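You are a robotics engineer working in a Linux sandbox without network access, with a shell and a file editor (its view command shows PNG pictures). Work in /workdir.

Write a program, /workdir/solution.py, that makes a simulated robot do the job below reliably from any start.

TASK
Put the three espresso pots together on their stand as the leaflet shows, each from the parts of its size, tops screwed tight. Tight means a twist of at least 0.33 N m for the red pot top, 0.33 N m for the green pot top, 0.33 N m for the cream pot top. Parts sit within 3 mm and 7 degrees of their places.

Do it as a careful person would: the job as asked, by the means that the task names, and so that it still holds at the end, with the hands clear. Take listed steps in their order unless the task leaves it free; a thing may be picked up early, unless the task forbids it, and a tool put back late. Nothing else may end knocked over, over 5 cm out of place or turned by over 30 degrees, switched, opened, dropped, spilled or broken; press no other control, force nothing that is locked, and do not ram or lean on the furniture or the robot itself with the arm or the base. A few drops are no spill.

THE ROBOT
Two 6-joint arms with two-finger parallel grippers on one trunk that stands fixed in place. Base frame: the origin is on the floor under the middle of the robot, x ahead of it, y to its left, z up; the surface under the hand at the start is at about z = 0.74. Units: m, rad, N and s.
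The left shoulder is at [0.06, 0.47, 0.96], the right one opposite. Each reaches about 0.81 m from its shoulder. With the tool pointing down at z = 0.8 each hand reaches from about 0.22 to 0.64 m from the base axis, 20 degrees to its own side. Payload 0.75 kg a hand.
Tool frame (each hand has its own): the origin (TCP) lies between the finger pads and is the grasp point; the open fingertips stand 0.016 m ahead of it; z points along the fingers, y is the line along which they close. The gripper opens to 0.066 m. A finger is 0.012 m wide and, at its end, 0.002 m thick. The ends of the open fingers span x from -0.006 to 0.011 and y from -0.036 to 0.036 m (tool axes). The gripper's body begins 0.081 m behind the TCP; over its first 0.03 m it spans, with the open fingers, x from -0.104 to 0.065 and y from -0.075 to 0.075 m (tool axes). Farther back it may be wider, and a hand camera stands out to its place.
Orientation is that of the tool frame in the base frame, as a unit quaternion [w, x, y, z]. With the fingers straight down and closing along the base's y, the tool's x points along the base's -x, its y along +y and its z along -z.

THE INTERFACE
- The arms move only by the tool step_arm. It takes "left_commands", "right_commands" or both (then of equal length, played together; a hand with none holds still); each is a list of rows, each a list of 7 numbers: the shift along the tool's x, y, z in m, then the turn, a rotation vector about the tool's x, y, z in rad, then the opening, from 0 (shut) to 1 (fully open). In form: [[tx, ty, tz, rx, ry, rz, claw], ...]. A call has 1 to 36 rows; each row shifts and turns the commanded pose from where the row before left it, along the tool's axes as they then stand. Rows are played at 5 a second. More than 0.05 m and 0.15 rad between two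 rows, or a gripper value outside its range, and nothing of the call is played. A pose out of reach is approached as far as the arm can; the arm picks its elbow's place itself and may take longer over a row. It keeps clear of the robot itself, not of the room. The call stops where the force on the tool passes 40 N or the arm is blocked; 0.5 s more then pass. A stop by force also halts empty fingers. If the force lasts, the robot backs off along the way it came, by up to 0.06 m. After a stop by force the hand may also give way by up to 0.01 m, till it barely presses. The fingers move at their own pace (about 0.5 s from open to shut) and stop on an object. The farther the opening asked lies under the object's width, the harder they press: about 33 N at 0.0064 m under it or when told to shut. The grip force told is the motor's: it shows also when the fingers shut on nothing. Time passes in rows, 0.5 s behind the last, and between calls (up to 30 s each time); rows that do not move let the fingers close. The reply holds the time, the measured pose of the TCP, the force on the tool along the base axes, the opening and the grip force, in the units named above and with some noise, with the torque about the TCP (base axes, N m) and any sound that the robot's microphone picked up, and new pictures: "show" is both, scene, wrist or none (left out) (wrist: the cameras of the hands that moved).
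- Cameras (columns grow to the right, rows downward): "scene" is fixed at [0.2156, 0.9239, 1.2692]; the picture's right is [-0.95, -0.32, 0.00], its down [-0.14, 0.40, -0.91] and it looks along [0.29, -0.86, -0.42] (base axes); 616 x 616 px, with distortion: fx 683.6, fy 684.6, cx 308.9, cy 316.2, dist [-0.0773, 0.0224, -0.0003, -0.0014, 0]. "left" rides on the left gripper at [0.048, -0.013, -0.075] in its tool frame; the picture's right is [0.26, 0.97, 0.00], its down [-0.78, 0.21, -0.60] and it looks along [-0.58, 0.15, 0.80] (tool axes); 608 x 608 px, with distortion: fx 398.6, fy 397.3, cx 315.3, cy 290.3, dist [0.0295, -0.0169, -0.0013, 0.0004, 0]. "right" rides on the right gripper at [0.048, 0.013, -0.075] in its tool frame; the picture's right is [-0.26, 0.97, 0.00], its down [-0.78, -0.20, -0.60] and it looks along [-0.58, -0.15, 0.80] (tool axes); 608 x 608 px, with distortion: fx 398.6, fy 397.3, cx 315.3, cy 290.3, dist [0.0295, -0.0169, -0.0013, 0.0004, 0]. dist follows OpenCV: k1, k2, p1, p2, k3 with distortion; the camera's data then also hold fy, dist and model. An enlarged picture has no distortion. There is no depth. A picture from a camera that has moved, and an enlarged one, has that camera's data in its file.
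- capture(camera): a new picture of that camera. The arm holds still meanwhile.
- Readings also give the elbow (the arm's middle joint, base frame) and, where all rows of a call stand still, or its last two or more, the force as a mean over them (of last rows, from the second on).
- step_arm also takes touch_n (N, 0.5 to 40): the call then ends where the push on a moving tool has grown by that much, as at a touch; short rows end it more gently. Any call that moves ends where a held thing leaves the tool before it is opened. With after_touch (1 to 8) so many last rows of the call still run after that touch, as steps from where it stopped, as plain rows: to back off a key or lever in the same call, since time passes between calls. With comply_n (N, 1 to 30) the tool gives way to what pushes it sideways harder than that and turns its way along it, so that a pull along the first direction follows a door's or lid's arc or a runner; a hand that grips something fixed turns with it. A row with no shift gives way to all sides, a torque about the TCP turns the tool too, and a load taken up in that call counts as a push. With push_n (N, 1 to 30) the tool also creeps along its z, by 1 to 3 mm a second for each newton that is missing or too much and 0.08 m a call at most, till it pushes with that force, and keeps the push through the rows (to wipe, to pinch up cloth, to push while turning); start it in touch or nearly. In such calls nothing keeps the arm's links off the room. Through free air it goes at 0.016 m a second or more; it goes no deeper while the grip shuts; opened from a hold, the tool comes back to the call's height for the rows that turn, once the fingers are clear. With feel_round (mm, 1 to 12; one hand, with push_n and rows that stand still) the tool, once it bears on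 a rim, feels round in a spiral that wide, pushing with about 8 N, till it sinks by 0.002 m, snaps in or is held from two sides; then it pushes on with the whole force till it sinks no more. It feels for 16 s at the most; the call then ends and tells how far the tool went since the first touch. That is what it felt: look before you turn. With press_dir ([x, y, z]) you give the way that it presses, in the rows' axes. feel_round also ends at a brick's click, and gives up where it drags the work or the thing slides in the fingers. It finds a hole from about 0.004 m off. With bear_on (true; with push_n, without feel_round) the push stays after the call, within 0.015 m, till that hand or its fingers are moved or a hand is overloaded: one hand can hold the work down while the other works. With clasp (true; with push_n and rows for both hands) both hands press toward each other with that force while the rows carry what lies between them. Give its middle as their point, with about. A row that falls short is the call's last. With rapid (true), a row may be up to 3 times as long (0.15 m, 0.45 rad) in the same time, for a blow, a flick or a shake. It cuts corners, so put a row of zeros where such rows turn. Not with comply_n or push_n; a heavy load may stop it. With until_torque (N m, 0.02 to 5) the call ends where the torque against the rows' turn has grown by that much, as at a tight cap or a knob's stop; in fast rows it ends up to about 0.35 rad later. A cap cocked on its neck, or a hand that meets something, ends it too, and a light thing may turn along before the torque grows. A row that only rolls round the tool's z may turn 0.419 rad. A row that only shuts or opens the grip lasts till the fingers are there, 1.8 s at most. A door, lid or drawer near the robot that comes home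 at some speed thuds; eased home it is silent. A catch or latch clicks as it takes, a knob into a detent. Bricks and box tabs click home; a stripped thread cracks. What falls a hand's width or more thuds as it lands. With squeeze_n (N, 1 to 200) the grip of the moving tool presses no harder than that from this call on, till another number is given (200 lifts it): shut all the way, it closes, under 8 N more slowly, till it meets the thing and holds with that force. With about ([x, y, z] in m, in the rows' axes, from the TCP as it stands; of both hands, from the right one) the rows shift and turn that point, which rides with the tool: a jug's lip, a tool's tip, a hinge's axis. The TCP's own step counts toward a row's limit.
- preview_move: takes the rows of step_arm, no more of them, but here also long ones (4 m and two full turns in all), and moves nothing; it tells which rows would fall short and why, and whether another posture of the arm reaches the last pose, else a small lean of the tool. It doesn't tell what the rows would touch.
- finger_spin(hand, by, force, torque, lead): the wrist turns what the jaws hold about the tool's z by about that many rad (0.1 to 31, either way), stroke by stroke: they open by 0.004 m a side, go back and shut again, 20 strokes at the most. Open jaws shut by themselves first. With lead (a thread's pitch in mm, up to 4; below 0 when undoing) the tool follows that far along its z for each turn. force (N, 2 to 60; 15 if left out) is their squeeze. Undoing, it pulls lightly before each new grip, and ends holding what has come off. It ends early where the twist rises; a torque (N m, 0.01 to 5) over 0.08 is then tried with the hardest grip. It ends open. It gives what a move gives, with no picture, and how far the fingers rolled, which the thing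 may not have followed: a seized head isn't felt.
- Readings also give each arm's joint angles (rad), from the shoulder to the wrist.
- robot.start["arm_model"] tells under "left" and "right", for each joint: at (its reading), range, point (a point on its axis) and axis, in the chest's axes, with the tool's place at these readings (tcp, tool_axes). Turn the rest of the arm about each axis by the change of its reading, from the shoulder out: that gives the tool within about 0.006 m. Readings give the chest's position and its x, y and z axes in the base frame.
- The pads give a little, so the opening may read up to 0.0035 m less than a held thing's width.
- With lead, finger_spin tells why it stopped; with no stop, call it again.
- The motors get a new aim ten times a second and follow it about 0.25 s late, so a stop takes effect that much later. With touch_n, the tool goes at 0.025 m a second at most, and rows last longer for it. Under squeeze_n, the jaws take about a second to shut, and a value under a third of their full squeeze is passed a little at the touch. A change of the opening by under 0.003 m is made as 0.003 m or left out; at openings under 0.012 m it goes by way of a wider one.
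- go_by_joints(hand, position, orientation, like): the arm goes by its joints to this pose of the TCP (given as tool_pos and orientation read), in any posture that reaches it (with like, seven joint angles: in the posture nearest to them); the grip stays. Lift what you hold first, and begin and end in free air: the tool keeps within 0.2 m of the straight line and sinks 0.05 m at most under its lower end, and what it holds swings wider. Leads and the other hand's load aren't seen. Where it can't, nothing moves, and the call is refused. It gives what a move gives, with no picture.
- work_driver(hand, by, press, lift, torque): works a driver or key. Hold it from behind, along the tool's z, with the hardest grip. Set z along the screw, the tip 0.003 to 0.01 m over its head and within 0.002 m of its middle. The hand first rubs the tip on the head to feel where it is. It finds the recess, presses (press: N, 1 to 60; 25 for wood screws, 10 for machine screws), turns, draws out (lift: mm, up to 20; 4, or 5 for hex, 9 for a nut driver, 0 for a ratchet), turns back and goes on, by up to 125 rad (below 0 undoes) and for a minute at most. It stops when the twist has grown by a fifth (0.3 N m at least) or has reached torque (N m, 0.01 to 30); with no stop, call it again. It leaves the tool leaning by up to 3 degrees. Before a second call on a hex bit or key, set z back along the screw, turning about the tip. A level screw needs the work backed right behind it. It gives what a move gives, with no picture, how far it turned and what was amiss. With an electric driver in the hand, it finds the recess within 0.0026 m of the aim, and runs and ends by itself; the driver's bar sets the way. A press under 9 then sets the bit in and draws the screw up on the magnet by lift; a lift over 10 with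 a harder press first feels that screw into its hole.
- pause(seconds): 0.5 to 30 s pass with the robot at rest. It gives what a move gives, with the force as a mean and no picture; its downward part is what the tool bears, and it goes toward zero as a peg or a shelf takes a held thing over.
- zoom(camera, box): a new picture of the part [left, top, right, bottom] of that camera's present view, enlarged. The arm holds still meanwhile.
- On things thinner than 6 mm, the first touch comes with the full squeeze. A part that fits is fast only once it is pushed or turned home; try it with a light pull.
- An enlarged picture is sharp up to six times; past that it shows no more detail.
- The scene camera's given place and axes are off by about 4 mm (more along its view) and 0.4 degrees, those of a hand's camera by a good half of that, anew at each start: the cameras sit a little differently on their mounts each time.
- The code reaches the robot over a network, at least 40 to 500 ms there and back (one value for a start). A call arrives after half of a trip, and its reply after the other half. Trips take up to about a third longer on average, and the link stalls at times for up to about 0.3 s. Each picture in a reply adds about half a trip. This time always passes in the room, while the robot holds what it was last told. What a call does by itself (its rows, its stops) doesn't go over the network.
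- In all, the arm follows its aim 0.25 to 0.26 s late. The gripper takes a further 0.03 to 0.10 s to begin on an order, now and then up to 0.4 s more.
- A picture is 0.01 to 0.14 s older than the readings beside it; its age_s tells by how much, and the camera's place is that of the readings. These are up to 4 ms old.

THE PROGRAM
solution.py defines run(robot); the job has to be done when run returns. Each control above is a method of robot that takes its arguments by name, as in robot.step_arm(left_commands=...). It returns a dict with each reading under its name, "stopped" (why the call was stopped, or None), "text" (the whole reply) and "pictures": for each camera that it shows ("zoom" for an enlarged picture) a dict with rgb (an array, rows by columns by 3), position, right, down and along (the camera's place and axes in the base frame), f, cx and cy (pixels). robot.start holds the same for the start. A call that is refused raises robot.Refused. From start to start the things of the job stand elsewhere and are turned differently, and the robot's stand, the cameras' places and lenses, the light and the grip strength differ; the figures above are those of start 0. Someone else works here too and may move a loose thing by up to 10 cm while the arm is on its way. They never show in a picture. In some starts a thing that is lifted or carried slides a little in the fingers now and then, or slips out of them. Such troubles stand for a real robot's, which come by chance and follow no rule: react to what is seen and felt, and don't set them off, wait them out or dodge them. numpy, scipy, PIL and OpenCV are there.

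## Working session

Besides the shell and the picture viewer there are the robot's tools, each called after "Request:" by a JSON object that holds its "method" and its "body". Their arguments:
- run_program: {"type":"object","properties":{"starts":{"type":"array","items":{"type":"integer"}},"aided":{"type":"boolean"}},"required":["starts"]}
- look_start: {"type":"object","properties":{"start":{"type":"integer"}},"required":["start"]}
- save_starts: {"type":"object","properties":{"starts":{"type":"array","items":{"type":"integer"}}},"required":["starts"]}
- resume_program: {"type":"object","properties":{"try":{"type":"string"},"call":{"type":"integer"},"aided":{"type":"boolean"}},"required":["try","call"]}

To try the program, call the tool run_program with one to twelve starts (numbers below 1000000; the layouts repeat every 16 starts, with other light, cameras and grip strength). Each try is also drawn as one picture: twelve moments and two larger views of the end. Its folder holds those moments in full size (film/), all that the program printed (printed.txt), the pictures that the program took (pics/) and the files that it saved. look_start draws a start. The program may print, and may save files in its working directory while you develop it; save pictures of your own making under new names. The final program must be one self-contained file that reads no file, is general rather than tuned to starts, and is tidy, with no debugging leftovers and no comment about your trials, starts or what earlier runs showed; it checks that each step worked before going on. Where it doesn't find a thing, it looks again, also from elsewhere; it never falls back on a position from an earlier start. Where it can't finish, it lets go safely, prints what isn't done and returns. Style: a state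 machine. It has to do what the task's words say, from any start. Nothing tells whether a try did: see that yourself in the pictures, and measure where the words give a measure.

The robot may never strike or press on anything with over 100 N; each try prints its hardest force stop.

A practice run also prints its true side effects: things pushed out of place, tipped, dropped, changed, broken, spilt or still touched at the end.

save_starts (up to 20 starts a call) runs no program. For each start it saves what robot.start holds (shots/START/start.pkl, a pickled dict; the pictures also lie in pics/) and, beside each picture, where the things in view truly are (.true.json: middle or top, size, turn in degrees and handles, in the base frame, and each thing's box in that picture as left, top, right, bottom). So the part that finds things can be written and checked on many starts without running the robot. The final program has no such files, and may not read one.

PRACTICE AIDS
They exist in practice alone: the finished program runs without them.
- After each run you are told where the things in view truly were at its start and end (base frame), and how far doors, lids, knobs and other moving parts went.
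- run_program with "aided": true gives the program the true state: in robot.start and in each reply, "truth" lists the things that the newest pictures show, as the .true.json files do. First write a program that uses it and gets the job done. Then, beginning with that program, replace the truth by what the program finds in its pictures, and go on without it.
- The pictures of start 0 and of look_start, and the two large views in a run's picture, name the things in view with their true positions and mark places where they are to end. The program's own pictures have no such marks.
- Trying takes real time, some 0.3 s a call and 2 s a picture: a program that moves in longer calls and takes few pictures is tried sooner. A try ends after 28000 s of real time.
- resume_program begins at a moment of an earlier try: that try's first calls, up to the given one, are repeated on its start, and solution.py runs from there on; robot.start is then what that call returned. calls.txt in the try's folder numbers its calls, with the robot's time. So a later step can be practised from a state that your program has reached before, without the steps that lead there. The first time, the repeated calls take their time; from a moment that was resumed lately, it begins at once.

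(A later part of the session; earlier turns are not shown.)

View /workdir/v/a.png

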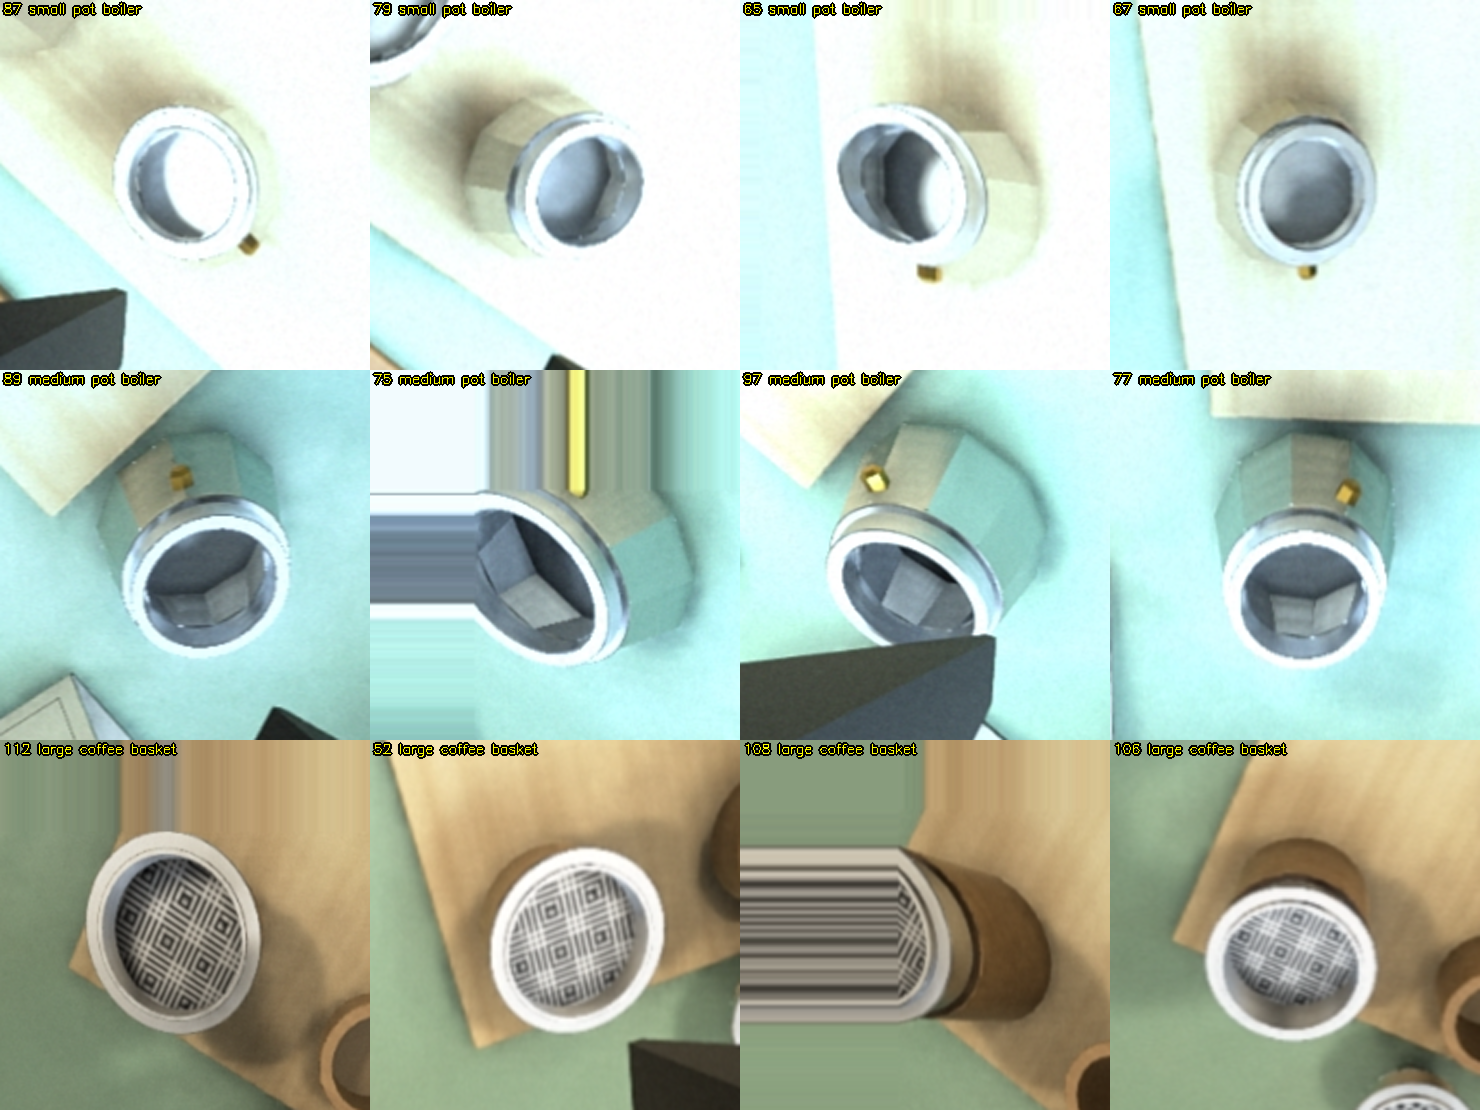

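```bash
cd /workdir; wc -l src/*; cat src/10_base.py src/20_arm.py
```

```text
    88 src/10_base.py
   259 src/20_arm.py
   184 src/30_vision.py
   156 src/40_shapes.py
   308 src/42_parts.py
   332 src/45_search.py
   107 src/50_hand.py
   208 src/60_plan.py
   558 src/70_job.py
  2200 total
import itertools
from collections import namedtuple

import cv2
import numpy as np
from scipy import fft, special
from scipy.spatial.transform import Rotation

MM = 0.001
DEG = np.pi / 180
X, Y, Z = 0, 1, 2
TABLE = 0.74
BOARD = TABLE + 8 * MM


class Trouble(Exception):
    """A step did not have the outcome that it should have."""


# ---------------------------------------------------------------- geometry

def turn(axis, angle):
    """Pose (4 x 4) turned about a coordinate axis; an array of angles gives an array of poses."""
    angle = np.asarray(angle, float)
    pose = np.zeros(angle.shape + (4, 4)) + np.eye(4)
    i, j = (axis + 1) % 3, (axis + 2) % 3
    pose[..., i, i] = pose[..., j, j] = np.cos(angle)
    pose[..., j, i] = np.sin(angle)
    pose[..., i, j] = -np.sin(angle)
    return pose


def shift(x=0.0, y=0.0, z=0.0):
    pose = np.eye(4)
    pose[:3, 3] = x, y, z
    return pose


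def nudged(pose, step):
    """The pose shifted by step[:3] and turned about its own origin by step[3:], in the outer axes."""
    result = pose.copy()
    result[:3, 3] += step[:3]
    result[:3, :3] = cv2.Rodrigues(np.array(step[3:6], float))[0] @ pose[:3, :3]
    return result


def between(first, second):
    """The step that nudges the first pose into the second."""
    twist = Rotation.from_matrix(second[:3, :3] @ first[:3, :3].T).as_rotvec()
    return np.r_[second[:3, 3] - first[:3, 3], twist]


def inverse(pose):
    return np.linalg.inv(pose)


def apply(pose, points):
    return np.asarray(points) @ np.swapaxes(pose[..., :3, :3], -1, -2) + (
        pose[..., None, :3, 3] if pose.ndim > 2 else pose[:3, 3])


def length(vectors):
    return np.linalg.norm(vectors, axis=-1)


def unit(vectors):
    return vectors / (length(vectors)[..., None] + 1e-12)


def wrapped(angle, period=2 * np.pi):
    return (angle + period / 2) % period - period / 2


def tilt_of(pose):
    return np.arccos(np.clip(pose[2, 2], -1, 1))


def lying(pose):
    return tilt_of(pose) > 45 * DEG


def yaw_of(pose):
    return np.arctan2(pose[1, 0] - pose[0, 1], pose[0, 0] + pose[1, 1])


def tool_down(heading, lean=0.0):
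    """Tool pose with the fingers down, leant toward the heading and closing across it."""
    return turn(Z, heading) @ turn(Y, np.pi - lean)


# ---------------------------------------------------------------- the arms

UPPER_ARM, FOREARM, HAND, ELBOW_BEND = 0.3059, 0.3001, 0.1998, 0.196
FULL_OPENING = 66 * MM
REAL_JOINTS = [0, 1, 3, 4, 5, 6]
JOINT_RANGE = np.array([[-3.0, -1.7, 0.5, -2.95, 0.17, -3.0], [3.0, 1.205, 3.0, 2.95, 2.14, 3.0]])
LAG = np.array([[-2, 0, -7, -1, -5, -2], [2, 6, 1, 1, -1, 2]]) * 1e-3
SHOULDER_LAG_PER_LEVER = np.array([-0.09, -0.025])
STIFFNESS = np.array([170, 275, 280, 75, 75, 14.0])
STEP_DOUBT = np.array([1.2, 1.5, 2.5, 2, 2.5, 3]) * 1e-3
REVERSAL_DOUBT = np.array([1.6, 9, 4, 2.2, 3.2, 3.5]) * 1e-3


class Arm:
    """Kinematics of one arm, and moves that allow for the sag and friction of its soft joints.

    Joint vectors are as the motors read them. Poses are true ones: they include the joint
    offsets, the flex and the base's misplacement that the calibration has found.
    """

    def __init__(self, robot, side):
        self.robot, self.side = robot, side
        self.mirror = -1 if side == "left" else 1
        self.signs = np.array([self.mirror, 1, 1, self.mirror, 1, self.mirror])
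        start = robot.start
        self.shoulder = np.add(start["arm_model"][side]["point"][1], start["chest position"])
        self.offsets, self.flex, self.base = np.zeros(6), np.zeros(6), np.eye(4)
        self.trim = np.zeros(6)
        self.rising = np.ones(6, bool)
        self.claw = 1.0
        self.read(start)
        self.aim, self.lately = self.q.copy(), self.q
        tool = self.frames(self.q)[5]
        self.mount = inverse(tool) @ camera_pose(start["pictures"][side])

    def frames(self, q):
        """The frame of each joint; the last is the tool's."""
        q = np.asarray(q)
        waist = shift(*self.shoulder) @ turn(Z, q[..., 0])
        upper = waist @ turn(Y, q[..., 1] + ELBOW_BEND)
        fore = upper @ shift(z=UPPER_ARM) @ turn(Y, q[..., 2] - ELBOW_BEND)
        roll = fore @ shift(z=FOREARM) @ turn(Z, q[..., 3])
        wrist = roll @ turn(Y, q[..., 4])
        return waist, upper, fore, roll, wrist, wrist @ shift(z=HAND) @ turn(Z, q[..., 5])

    def jacobian(self, q, point=(0, 0, 0)):
        """Motion of a point of the tool, and the tool's turn, per radian of each joint."""
        frames = self.frames(q)
        tip = (frames[5] @ shift(*point))[..., :3, 3]
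        axes = np.stack([f[..., :3, k] for f, k in zip(frames, (Z, Y, Y, Z, Y, Z))], -2)
        levers = tip[..., None, :] - np.stack([f[..., :3, 3] for f in frames], -2)
        return np.swapaxes(np.concatenate([np.cross(axes, levers), axes], -1), -1, -2)

    def levers(self, q):
        return -self.jacobian(q)[..., 2, :]

    def pose(self, q=None):
        q = self.q if q is None else q
        return self.base @ self.frames(q + self.offsets + self.flex * self.levers(q))[5]

    def solve(self, pose):
        """Joint angles of an ideal arm for a tool pose; NaN where it is out of reach."""
        wrist = pose[..., :3, 3] - HAND * pose[..., :3, 2] - self.shoulder
        waist = np.arctan2(wrist[..., 1], wrist[..., 0])
        out, up = np.hypot(wrist[..., 0], wrist[..., 1]), wrist[..., 2]
        cosine = (out ** 2 + up ** 2 - UPPER_ARM ** 2 - FOREARM ** 2) / (2 * UPPER_ARM * FOREARM)
        bend = np.arccos(np.where(np.abs(cosine) < 1, cosine, np.nan))
        upper = np.arctan2(out, up) - np.arctan2(FOREARM * np.sin(bend), UPPER_ARM + FOREARM * np.cos(bend))
        m = turn(Y, -upper - bend) @ turn(Z, -waist) @ pose
        return np.stack([waist, upper - ELBOW_BEND, bend + ELBOW_BEND,
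                         np.arctan2(m[..., 1, 2], m[..., 0, 2]), np.arccos(np.clip(m[..., 2, 2], -1, 1)),
                         np.arctan2(m[..., 2, 1], -m[..., 2, 0])], -1)

    def joints(self, pose):
        """The readings at which the tool truly has this pose."""
        q = self.solve(inverse(self.base) @ pose) - self.offsets
        return q - self.flex * self.levers(q)

    def margin(self, q):
        """How far joint vectors stay within the usable range; negative if they do not."""
        return np.nan_to_num(np.minimum(q - JOINT_RANGE[0], JOINT_RANGE[1] - q).min(-1), nan=-1.0)

    def read(self, reply):
        """Takes in the readings of a reply; the finely given TCP refines the coarse joint angles."""
        q = np.array(reply[self.side + "_joint angles"])[REAL_JOINTS] * self.signs
        slope = self.jacobian(q)[:3]
        miss = reply[self.side + "_tool_pos"] - self.frames(q)[5][:3, 3]
        self.q = q + slope.T @ np.linalg.solve(slope @ slope.T + 0.03 * np.eye(3), miss)
        self.opening, self.force = reply[self.side + "_opening"], length(reply[self.side + "_force"])
        self.twist = reply[self.side + "_wrist_torque"][Z]
        self.reply = reply
        return reply

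    def lag(self, q, rising):
        """How far the command has to lead the joints while each of them rises or falls."""
        lag = np.where(rising, LAG[1], LAG[0])
        lag[1] += SHOULDER_LAG_PER_LEVER[int(rising[1])] * self.levers(q)[1]
        return lag

    def at_ease(self):
        """The command that keeps the arm where it is without a push."""
        return self.q + (self.lag(self.q, np.ones(6, bool)) + self.lag(self.q, np.zeros(6, bool))) / 2

    def rows(self, aims, claw):
        """Rows for step_arm that take the commanded pose through these joint vectors."""
        rows = []
        poses = self.frames(np.vstack([self.aim, aims]))[5]
        for last, pose in zip(poses, poses[1:]):
            step = between(last, pose)
            count = int(max(length(step[:3]) / 0.049, length(step[3:]) / 0.148)) + 1
            for k in range(count):
                axes = nudged(last, step * k / count)[:3, :3]
                rows.append([*(step[:3] @ axes / count), *(step[3:] @ axes / count), claw])
        self.aim = np.array(aims[-1])
        return np.array(rows).tolist()

    def send(self, aims, **options):
        rows = self.rows(aims, self.claw)
        for first in range(0, len(rows), 36):
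            command = {self.side + "_commands": rows[first:first + 36]}
            reply = self.read(self.robot.step_arm(**command, **options))
            self.lately = aims[max(length(aims - self.q).argmin() - 3, 0)]
            if reply["stopped"]:
                self.aim, self.trim, self.rising[1] = self.q.copy(), np.zeros(6), True
                raise Trouble(f"the {self.side} arm was stopped: {reply['stopped']}")
        return reply

    def synchronise(self):
        """Makes the commanded pose known again by sending the arm to where it already is."""
        self.aim = self.at_ease()
        pose = self.frames(self.aim)[5]
        x, y, z, w = Rotation.from_matrix(pose[:3, :3]).as_quat()
        self.read(self.robot.go_by_joints(hand=self.side, position=pose[:3, 3].tolist(), orientation=[w, x, y, z],
                                          like=self.reply[self.side + "_joint angles"]))

    def paced(self, path, speed):
        """One joint vector a row along the path, with a gentle start and end."""
        poses = self.frames(path)[5]
        turned = length(np.diff(poses[:, :3, :3], axis=0).reshape(-1, 9)) / np.sqrt(2)
        cost = np.max([length(np.diff(poses[:, :3, 3], axis=0)) / 0.04, turned / 0.125,
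                       np.abs(np.diff(path, axis=0)).max(1) / 0.2], axis=0) / speed
        cost = np.r_[0, np.cumsum(cost + 1e-9)]
        count = int(np.ceil(cost[-1] + 1.4))
        steps = np.minimum(np.minimum(np.arange(count), np.arange(count)[::-1]) + 1.0, 2.5)
        moments = np.cumsum(steps) / steps.sum() * cost[-1]
        return np.stack([np.interp(moments, cost, column) for column in path.T], 1)

    def order(self, q, point=(0, 0, 0), push=0):
        """The command that holds the arm at q while a point of the tool pushes down with so many newtons."""
        return q + self.lag(q, self.rising) + self.trim - push * self.jacobian(q, point)[Z] / STIFFNESS

    def follow(self, path, speed=1.0, rest=0, point=(0, 0, 0), push=0):
        """Moves along a path of joint vectors. After a rest in free air, the lag that is left trims the next move."""
        if self.margin(path[1:]).min() < -0.04:
            raise Trouble(f"a pose is out of the {self.side} arm's reach")
        points = self.paced(path, speed)
        aims = []
        for step, q in zip(np.diff(np.vstack([path[0], points]), axis=0), points):
            self.rising = np.where(np.abs(step) > 3e-4, step > 0, self.rising)
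            self.trim = self.trim * np.exp(-np.abs(step).max() / 0.2)
            aims.append(self.order(q, point, push))
        self.send(aims + aims[-1:] * rest)
        if rest and not push:
            self.learn_trim()

    def press(self, q, point, pushes, opening):
        """Stays at q, sets the fingers, and pushes down with each force in turn."""
        self.open_to(opening)
        self.send([self.order(q, point, push) for push in pushes])

    def learn_trim(self):
        self.trim = np.clip(self.aim - self.q - self.lag(self.q, self.rising), -0.025, 0.025)

    def straight(self, *poses):
        """Joint path along straight lines from the present pose through the poses."""
        corners = [self.pose(), *poses]
        return self.joints(np.array([corners[0]] + [
            nudged(a, between(a, b) * share) for a, b in zip(corners, corners[1:]) for share in np.linspace(0.1, 1, 10)]))

    def glide(self, *poses, **options):
        self.follow(self.straight(*poses), **options)

    def withdraw(self, step, speed=0.4):
        """Shifts the tool by a step, or as much of it as the arm can."""
        path = self.straight(shift(*step) @ self.pose())
        able = np.cumprod(self.margin(path[1:]) > -0.04).sum()
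        if able:
            self.follow(path[:able + 1], speed)

    def miss(self, pose, point):
        """The step that takes a point of the tool to where this pose has it."""
        return between(self.pose() @ shift(*point), pose @ shift(*point))

    def inch(self, step, point, scale):
        """A small step of a point of the tool, by the joints that are the least likely to stick or jump."""
        slope, wanted = self.jacobian(self.q, point) / scale[:, None], step / scale
        best, least = np.zeros(6), np.inf
        for chosen in map(np.array, itertools.product((False, True), repeat=6)):
            if chosen.any():
                change = np.zeros(6)
                change[chosen] = np.linalg.lstsq(slope[:, chosen], wanted, rcond=None)[0]
                doubt = np.where((change > 0) == self.rising, STEP_DOUBT, REVERSAL_DOUBT) + 0.1 * np.abs(change)
                cost = np.sum((wanted - slope @ change) ** 2) + 0.5 * np.sum((doubt * length(slope.T))[chosen] ** 2)
                if cost < least:
                    best, least = change, cost
        rising = np.where(best != 0, best > 0, self.rising)
        aim = self.aim + best + self.lag(self.q, rising) - self.lag(self.q, self.rising)
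        self.rising = rising
        self.send([aim])

    def held_up(self):
        """Whether the command lies so far under the tool that something must be in its way."""
        return (self.frames(self.q + self.lag(self.q, self.rising))[5] - self.frames(self.aim)[5])[Z, 3] > 11 * MM

    def settle(self, pose, point=(0, 0, 0), across=0.4 * MM, along=0.7 * MM, tries=8, lifting=True):
        """Inches through free air until a point of the tool is where this pose has it; less strictly with each try."""
        scale = np.array([across, across, along, 0.025, 0.025, 0.05])
        for count in range(tries + 1):
            miss = self.miss(pose, point)
            miss[Z] = miss[Z] if lifting else min(miss[Z], 1 * MM)
            close = abs(miss[Z]) < along and max(length(miss[:2]) / across, *np.abs(miss / scale)[3:]) < 1 + 0.06 * count
            if count and self.held_up():
                self.send([self.at_ease()])
                return close
            if close or count == tries:
                self.learn_trim()
                return close
            self.inch(miss, point, scale)

    def sink(self, pose, point, stride=3 * MM):
        """Lowers a point of the tool straight toward its place, and ends its push. False if it is held up on the way."""
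        scale = np.array([0.4 * MM, 0.4 * MM, 1 * MM, 0.03, 0.03, 0.06])
        owed = 0.0
        while True:
            miss = self.miss(pose, point)
            if miss[Z] > -0.5 * MM or owed > (6.5 if miss[Z] < -2 * MM else 2.5) * MM:
                break
            step = min(stride, 1 * MM - miss[Z])
            self.inch(np.r_[miss[:2], -step, miss[3:]], point, scale)
            owed = max(0.0, 0.9 * owed + step - (self.miss(pose, point)[Z] - miss[Z]))
        if owed > 1.5 * MM:
            self.send([self.at_ease()])
        return self.miss(pose, point)[Z] > -4.2 * MM

    def open_to(self, opening):
        """Sets the opening that the fingers take with the next move."""
        self.claw = float(np.clip(opening / FULL_OPENING, 0, 1))

    def grip(self, opening, rest=0, **options):
        self.open_to(opening)
        return self.send([self.aim] * (1 + rest), **options)


def camera_pose(picture):
    pose = shift(*picture["position"])
    pose[:3, :3] = Rotation.from_matrix(np.array([picture[k] for k in ("right", "down", "along")]).T).as_matrix()
    return pose
```

```bash
cd /workdir; cat src/30_vision.py src/40_shapes.py
```

```text
# ---------------------------------------------------------------- pictures and edge fitting

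FINE = np.array([2.5, 1.5, 1, 0.6, 0.5]) * MM


class View:
    """A picture with its camera's pose, and the part of it that the fingers cover."""

    def __init__(self, picture, pose):
        self.rgb, self.pose = picture["rgb"], pose
        self.focal = np.array([picture["f"], picture.get("fy", picture["f"])])
        self.centre = np.array([picture["cx"], picture["cy"]])
        self.distortion = np.array(picture.get("dist", np.zeros(5)), float)
        self.size = np.array(self.rgb.shape[1::-1])
        self.image, self.blurs = cv2.GaussianBlur(self.rgb.astype(np.uint16) * 256, (0, 0), 0.8), {}
        self.covered = np.zeros(self.rgb.shape[:2], np.uint8)

    @property
    def eye(self):
        return self.pose[:3, 3]

    def project(self, points):
        local = (np.asarray(points) - self.eye) @ self.pose[:3, :3]
        depth = np.maximum(local[..., 2], 5 * MM)
        x, y = local[..., 0] / depth, local[..., 1] / depth
        k1, k2, p1, p2, k3 = self.distortion
        r2 = np.minimum(x * x + y * y, 2.0)
        gain = 1 + r2 * (k1 + r2 * (k2 + r2 * k3))
        return np.stack([x * gain + 2 * p1 * x * y + p2 * (r2 + 2 * x * x),
                         y * gain + p1 * (r2 + 2 * y * y) + 2 * p2 * x * y], -1) * self.focal + self.centre

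    def scale(self, point):
        """Pixels per metre at a point."""
        return self.focal[0] / max((point - self.eye) @ self.pose[:3, 2], 0.02)

    def blurred(self, width):
        level = max(0, round(np.log2(width)))
        if level not in self.blurs:
            self.blurs[level] = cv2.GaussianBlur(self.rgb, (0, 0), 0.6 * 2 ** level)
        return self.blurs[level]

    def cover(self, hulls):
        for hull in hulls:
            corners = np.clip(self.project(hull), -20000, 20000).astype(np.int32)
            cv2.fillConvexPoly(self.covered, cv2.convexHull(corners), 1)

    def shows(self, pixels):
        inside = np.all((pixels > 3) & (pixels < self.size - 4), axis=-1)
        index = np.clip(pixels, 0, self.size - 1).astype(int)
        return inside & (self.covered[index[..., 1], index[..., 0]] == 0)

    def sample(self, pixels, image=None):
        grid = np.asarray(pixels, np.float32)
        grid = grid if grid.ndim == 3 else grid[None]
        image, depth = (self.image, 256) if image is None else (image, 1)
        values = cv2.remap(image, grid[..., 0], grid[..., 1], cv2.INTER_LINEAR, borderMode=cv2.BORDER_REPLICATE) / np.float32(depth)
        return values if np.ndim(pixels) == 3 else values[0]

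    def find_edges(self, pixels, normals, signed, reach):
        """Offset along each normal to the likeliest edge within reach, and its strength."""
        steps = np.arange(-reach - 1.5, reach + 1.51, 0.5)
        line = pixels[:, None] + normals[:, None] * steps[:, None]
        side = normals[:, None, ::-1] * [1.5, -1.5]
        profile = sum(self.sample(line + k * side) for k in (-1, 0, 1)) / 3
        change = profile[:, 2:] - profile[:, :-2]
        slope = np.where(signed[:, None], change.mean(2), length(change) / np.sqrt(3))
        middle, steps = slope[:, 1:-1], steps[2:-2]
        peak = (middle >= slope[:, :-2]) & (middle > slope[:, 2:]) & (middle > 1.0)
        merit = np.where(peak, np.abs(middle) ** 0.7 * np.exp(-0.5 * (1.3 * steps / reach) ** 2), 0)
        row, best = np.arange(len(pixels)), merit.argmax(1)
        a, b, c = (slope[row, best + k] for k in range(3))
        return steps[best] + 0.25 * (a - c) / np.minimum(a - 2 * b + c, -1e-6), np.where(merit.max(1) > 0, b, 0)


def hidden(points, eye, hiders):
    found = np.zeros(len(points), bool)
    for hider in hiders:
        back = inverse(hider.pose)
        found |= hider.shape.hides(apply(back, points), apply(back, eye), 1 * MM)
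    return found


class Outline:
    """The edges of a shape that one view should show, as points with normals in the picture.

    A shape lists an edge point as nine numbers: its place, its tangent, and the direction
    of the brighter side (zero if that may be either).
    """

    def __init__(self, shape, pose, view, hiders=()):
        edges = shape.edges(apply(inverse(pose), view.eye))
        points = apply(pose, edges[:, :3])
        keep = view.shows(view.project(points))
        keep[keep] = ~hidden(points[keep], view.eye, hiders)
        self.view, self.local = view, edges[keep, :3]
        self.pixels = view.project(points[keep])
        along, bright = (view.project(apply(pose, self.local + 1e-4 * edges[keep, k:k + 3])) - self.pixels
                         for k in (3, 6))
        self.normals = unit(along)[:, ::-1] * [1, -1]
        self.normals[(bright * self.normals).sum(1) < 0] *= -1
        self.signed = edges[keep, 6:].any(1)
        self.offsets, self.strengths = np.zeros((2, len(self.local)))

    def search(self, reach):
        if len(self.local):
            self.offsets, self.strengths = self.view.find_edges(self.pixels, self.normals, self.signed, reach)
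        return self

    def misses(self, pose):
        """Distances in pixels from the edges found to the shape at this pose."""
        return ((self.view.project(apply(pose, self.local)) - self.pixels) * self.normals).sum(1) - self.offsets


def slid(shape, pose, views, reach, hiders=(), axes=np.eye(3)):
    """The pose slid along the first two axes to where the views show the shape's edges best, and that merit."""
    step = max(0.5 * MM, reach / 16, 1 / max(view.scale(pose[:3, 3]) for view in views))
    grid = np.array(list(itertools.product(np.arange(-reach, reach + step / 2, step), repeat=2)))
    merit, count = np.zeros(len(grid)), 10
    for view in views:
        outline = Outline(shape, pose, view, hiders)
        if len(outline.local):
            points, width = apply(pose, outline.local), max(1.0, step * view.scale(pose[:3, 3]))
            slope = np.stack([view.project(points + MM * axes[:, k]) - outline.pixels for k in (X, Y)], 1) / MM
            pixels, across = outline.pixels[:, None] + grid @ slope, outline.normals[:, None] * width
            change = view.sample(pixels + across, view.blurred(width)) - view.sample(pixels - across, view.blurred(width))
            strength = np.where(outline.signed[:, None], change.mean(2), 0.8 * length(change) / np.sqrt(3))
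            merit += np.tanh(strength / 25).sum(0)
            count += len(points)
    best = np.argmax(merit * (1 - 0.1 * (length(grid) / reach) ** 2))
    return shift(*(axes[:, :2] @ grid[best])) @ pose, merit[best] / count


class Fit:
    """Pose of a shape that best matches the edges in some views, held near a prior by its spread.

    The spread gives standard deviations of a step (shift, turn) in the given axes.
    """

    def __init__(self, shape, prior, spread, views, reaches, hiders=(), start=None, axes=np.eye(3)):
        self.pose = prior if start is None else start
        stiffness = np.kron(np.eye(2), axes.T) / np.array(spread)[:, None]
        for reach in reaches:
            pixels = [max(1.5, reach * view.scale(self.pose[:3, 3])) for view in views]
            self.outlines = [Outline(shape, self.pose, v, hiders).search(p) for v, p in zip(views, pixels)]
            counts = [len(outline.local) for outline in self.outlines]
            soft = np.repeat(np.maximum(np.array(pixels) / 5, 0.5), counts)
            strengths = np.concatenate([outline.strengths for outline in self.outlines])
            trust = np.clip(strengths / 8, 0, 1) * 0.1 / soft ** 2
            slope = np.stack([self.misses(nudged(self.pose, step)) for step in np.eye(6) * 1e-6], 1)
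            slope = (slope - self.misses(self.pose)[:, None]) / 1e-6
            for width in (4, 2, 1, 1):
                misses = self.misses(self.pose)
                weights = trust / (1 + (misses / soft / width) ** 2) ** 1.5
                self.information = slope.T @ (slope * weights[:, None])
                pull = slope.T @ (weights * misses) + stiffness.T @ stiffness @ between(prior, self.pose)
                self.pose = nudged(self.pose, -np.linalg.solve(self.information + stiffness.T @ stiffness, pull))
        self.count = len(strengths)
        hits = np.clip(strengths / 5, 0, 1) * np.exp(-0.5 * (self.misses(self.pose) / (1.6 * soft)) ** 2)
        self.support = hits.sum() / (self.count + 10)

    def misses(self, pose):
        return np.concatenate([outline.misses(pose) for outline in self.outlines])


def surest(fits):
    return max(fits, key=lambda fit: fit.support)


def line_edge(start, end, bright=(0, 0, 0), count=20):
    start, end = np.array(start, float), np.array(end, float)
    shares = (np.arange(count)[:, None] + 0.5) / count
    return np.hstack([start + shares * (end - start), np.tile([*unit(end - start), *bright], (count, 1))])


def ring_edge(radius, height, outward=0, upward=0, sides=0, count=60):
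    """A level circle or polygon; the brighter side lies so far outward and upward of it."""
    angle = (np.arange(count) + 0.5) * 2 * np.pi / count
    facing = angle - wrapped(angle - np.pi / sides, 2 * np.pi / sides) if sides else angle
    radius = radius * np.cos(np.pi / sides) / np.cos(angle - facing) if sides else radius
    cos, sin, one = np.cos(facing), np.sin(facing), np.ones(count)
    return np.stack([radius * np.cos(angle), radius * np.sin(angle), height * one, -sin, cos, 0 * one,
                     outward * cos, outward * sin, upward * one], 1)


# ---------------------------------------------------------------- shapes

class Fingers:
    """Both fingers at an opening, in the tool frame. Lengths of one finger are in mm from its inner face."""

    TIP = np.array([3.0, 0, 16]) * MM
    BLADE = [(-1.8, 0, 16), (7.8, 0, 16), (7.8, 2.2, 16), (-1.8, 2.2, 16),
             (-19, 4.7, -32), (-19, 23, -32), (22, 4.7, -32), (18, 23, -32)]
    KNUCKLE = [(x, y, z) for y in (6.5, 27) for x, z in ((-19, -32), (16, -32), (24, -42), (28, -54), (20, -70), (-27, -58))]

    def __init__(self, opening):
        self.opening = opening

    def both(self, points):
        points = np.array(points) * MM + [0, self.opening / 2, 0]
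        return points, points * [1, -1, 1]

    def hulls(self, margin=0.7 * MM):
        return [hull + margin * np.sign(hull - hull.mean(0)) for hull in self.both(self.BLADE) + self.both(self.KNUCKLE)]

    def ends(self):
        return np.vstack(self.both(np.linspace(self.BLADE[0:4:3], self.BLADE[1:3], 3).reshape(-1, 3)))

    def points(self):
        blade = np.linspace(self.BLADE[:4], np.array(self.BLADE)[[4, 6, 7, 5]], 5).reshape(-1, 3)
        return np.vstack(self.both(np.vstack([blade, self.KNUCKLE])))

    def edges(self, eye):
        corners = self.both([(4.7, 0, 16), (-0.7, 0, 16), (-2.6, 0.2, 13.7), (-18.3, 4.56, -30),
                             (8.42, 2.95, 14), (13.25, 13.42, -10)])
        return np.vstack([edge for side, c in zip((1, -1), corners) for edge in (
            line_edge(c[0], c[1], (0, -side, 1), 10), line_edge(c[2], c[3], (-1, -side, 0), 30),
            line_edge(c[4], c[5], (0, side, 1), 30))])


class Body:
    """A shape at a pose."""

    def __init__(self, shape, pose):
        self.shape, self.pose = shape, pose

    def genuine(self, pose, view, hiders):
        """Whether what has its outline at this pose also has its surface."""
        return True


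class Ring:
    """A ring seat of the stand; the origin lies on the deck in its middle."""

    TOP, WALL, BEVEL = 6 * MM, 4.5 * MM, 0.75 * MM
    faceted = 0, 0

    def __init__(self, size):
        self.radius, self.height = (37.6 + 4 * size) * MM, 0.0

    def edges(self, eye):
        found = []
        for radius, facing in ((self.radius, 1), (self.radius - self.WALL, -1)):
            for height, upward in ((self.TOP - self.BEVEL, 1), (self.BEVEL, -1)):
                ring = ring_edge(radius, height, upward=upward)
                found.append(ring[facing * (unit(ring[:, :2]) * unit(eye - ring[:, :3])[:, :2]).sum(1) > 0.15])
        return np.vstack(found)


class Stand:
    """The board with its three ring seats; the origin lies under its middle."""

    HALF, DECK = np.array([125, 108.5]) * MM, 12 * MM
    RINGS = [Ring(size) for size in range(3)]
    SEATS = np.array([(-72.0, -55.25, 12), (68.27, -53.25, 12), (0.17, 55.13, 12)]) * MM
    SPOTS = np.array([(-88, 70, 12), (88, 70, 12), (-3, -78, 12)]) * MM

    def edges(self, eye):
        found = [ring.edges(eye - seat) + np.r_[seat, np.zeros(6)] for ring, seat in zip(self.RINGS, self.SEATS)]
        corners = np.array([(1, 1), (-1, 1), (-1, -1), (1, -1)]) * (self.HALF - 0.6 * MM)
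        for a, b in zip(corners, np.roll(corners, -1, 0)):
            outward = unit(a + b)
            if outward @ (eye[:2] - a) < 0:
                found.append(line_edge([*a, self.DECK], [*b, self.DECK], [*outward, 0], 40))
        return np.vstack(found)


class Leaflet:
    """The leaning card; the origin lies under the middle of its lower edge."""

    FACE = shift(z=4 * MM) @ turn(Y, 30 * DEG)
    HALF_WIDTH, HEIGHT = 211 * MM, 300 * MM
    CORNERS = apply(FACE, np.array([(0, 1, 1), (0, 1, 0), (0, -1, 0), (0, -1, 1)]) * [0, HALF_WIDTH, HEIGHT])

    def edges(self, eye):
        return np.vstack([line_edge(a, b, count=40) for a, b in zip(self.CORNERS, self.CORNERS[1:])])


class Lathe:
    """A part that is round or ten-sided about its z axis, with the origin under its middle.

    All is given in mm. slices: (height, inner radius, outer radius) from bottom to top;
    faceted: the heights between which it is ten-sided; rims: (radius, height, outward, upward)
    as for ring_edge; flanks: (radius, height, radius, height, outward) of walls seen in outline;
    ribs: (radius, height, radius, height) of the edges between the ten sides.
    """

    def __init__(self, slices, rims, flanks=(), faceted=(0, 0), ribs=()):
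        self.slices, self.faceted = np.array(slices) * MM, np.array(faceted) * MM
        self.rims, self.flanks = rims, flanks
        self.height, self.radius = self.slices[-1, 0], self.slices[:, 2].max()
        self.levels = np.unique(np.r_[self.slices[:, 0], np.arange(0, self.height, 4 * MM)])
        corners = turn(Z, np.arange(10) * np.pi / 5)[:, :3, :3] * MM
        self.rings = np.vstack(
            [ring_edge(r * MM, z * MM, outward, upward, 10 * self.is_faceted(z * MM), 60 if r > 10 else 24 if r > 6 else 16)
             for r, z, outward, upward in rims]
            + [line_edge(corner @ [r0, 0, z0], corner @ [r1, 0, z1], count=7) for r0, z0, r1, z1 in ribs for corner in corners])

    def is_faceted(self, height):
        return (height > self.faceted[0]) & (height < self.faceted[1])

    def walls(self, heights):
        return (np.interp(heights, self.slices[:, 0], self.slices[:, k]) for k in (1, 2))

    def depths(self, points):
        """How far under its top those points lie that are in line with its wall."""
        radius, (inner, outer) = length(points[..., :2]), self.walls(points[..., Z])
        return np.where((radius > inner - MM) & (radius < outer + MM), self.height - points[..., Z], -1)

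    def hides(self, points, eye, margin):
        """Which points have this part between them and the eye."""
        rays = eye - points
        share = (self.levels - points[:, 2:]) / (rays[:, 2:] + 1e-9)
        passed, z = (share < 1) & (share * np.abs(rays[:, 2:]) > 0.3 * MM), self.levels
        if abs(eye[Z] - self.height / 2) < length(eye[:2]):
            abreast = -(points * rays)[:, :2].sum(1, keepdims=True) / (rays[:, :2] ** 2).sum(1, keepdims=True)
            more = abreast + np.linspace(-1, 1, 7) * self.radius / length(rays)[:, None]
            heights = points[:, 2:] + more * rays[:, 2:]
            passed = np.hstack([passed, (more * length(rays)[:, None] > 3 * MM) & (heights > 0) & (heights < self.height)])
            share, z = np.hstack([share, more]), np.hstack([np.broadcast_to(z, share.shape), heights])
        x, y = (points[:, k:k + 1] + share * rays[:, k:k + 1] for k in (X, Y))
        facet = np.cos(wrapped(np.arctan2(y, x) - np.pi / 10, np.pi / 5)) / np.cos(np.pi / 10)
        radius = np.hypot(x, y) * np.where(self.is_faceted(z), facet, 1)
        inner, outer = self.walls(z)
        outside, within = passed & (radius > outer + margin), passed & (radius < inner - margin)
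        starts_outside = np.hypot(points[:, 0], points[:, 1]) > np.mean([*self.walls(points[:, 2])], 0) + margin
        starts_outside &= points[:, 2] < self.height - 4 * MM
        return (passed & ~outside & ~within).any(1) | ((outside.any(1) | starts_outside) & within.any(1))

    def edges(self, eye):
        found = [self.rings]
        bearing, distance = np.arctan2(eye[1], eye[0]), np.hypot(eye[0], eye[1])
        for r0, z0, r1, z1, outward in self.flanks:
            cosine = (r0 * MM + (eye[2] - z0 * MM) * (r1 - r0) / (z1 - z0)) / (distance + 1e-9)
            for angle in bearing + np.arccos(cosine) * np.array([1, -1]) if abs(cosine) < 1 else ():
                out = np.array([np.cos(angle), np.sin(angle), 0])
                found.append(line_edge((r0 * out + [0, 0, z0]) * MM, (r1 * out + [0, 0, z1]) * MM, outward * out, 10))
        found = np.vstack(found)
        return found[~self.hides(found[:, :3], eye, 0)]
```

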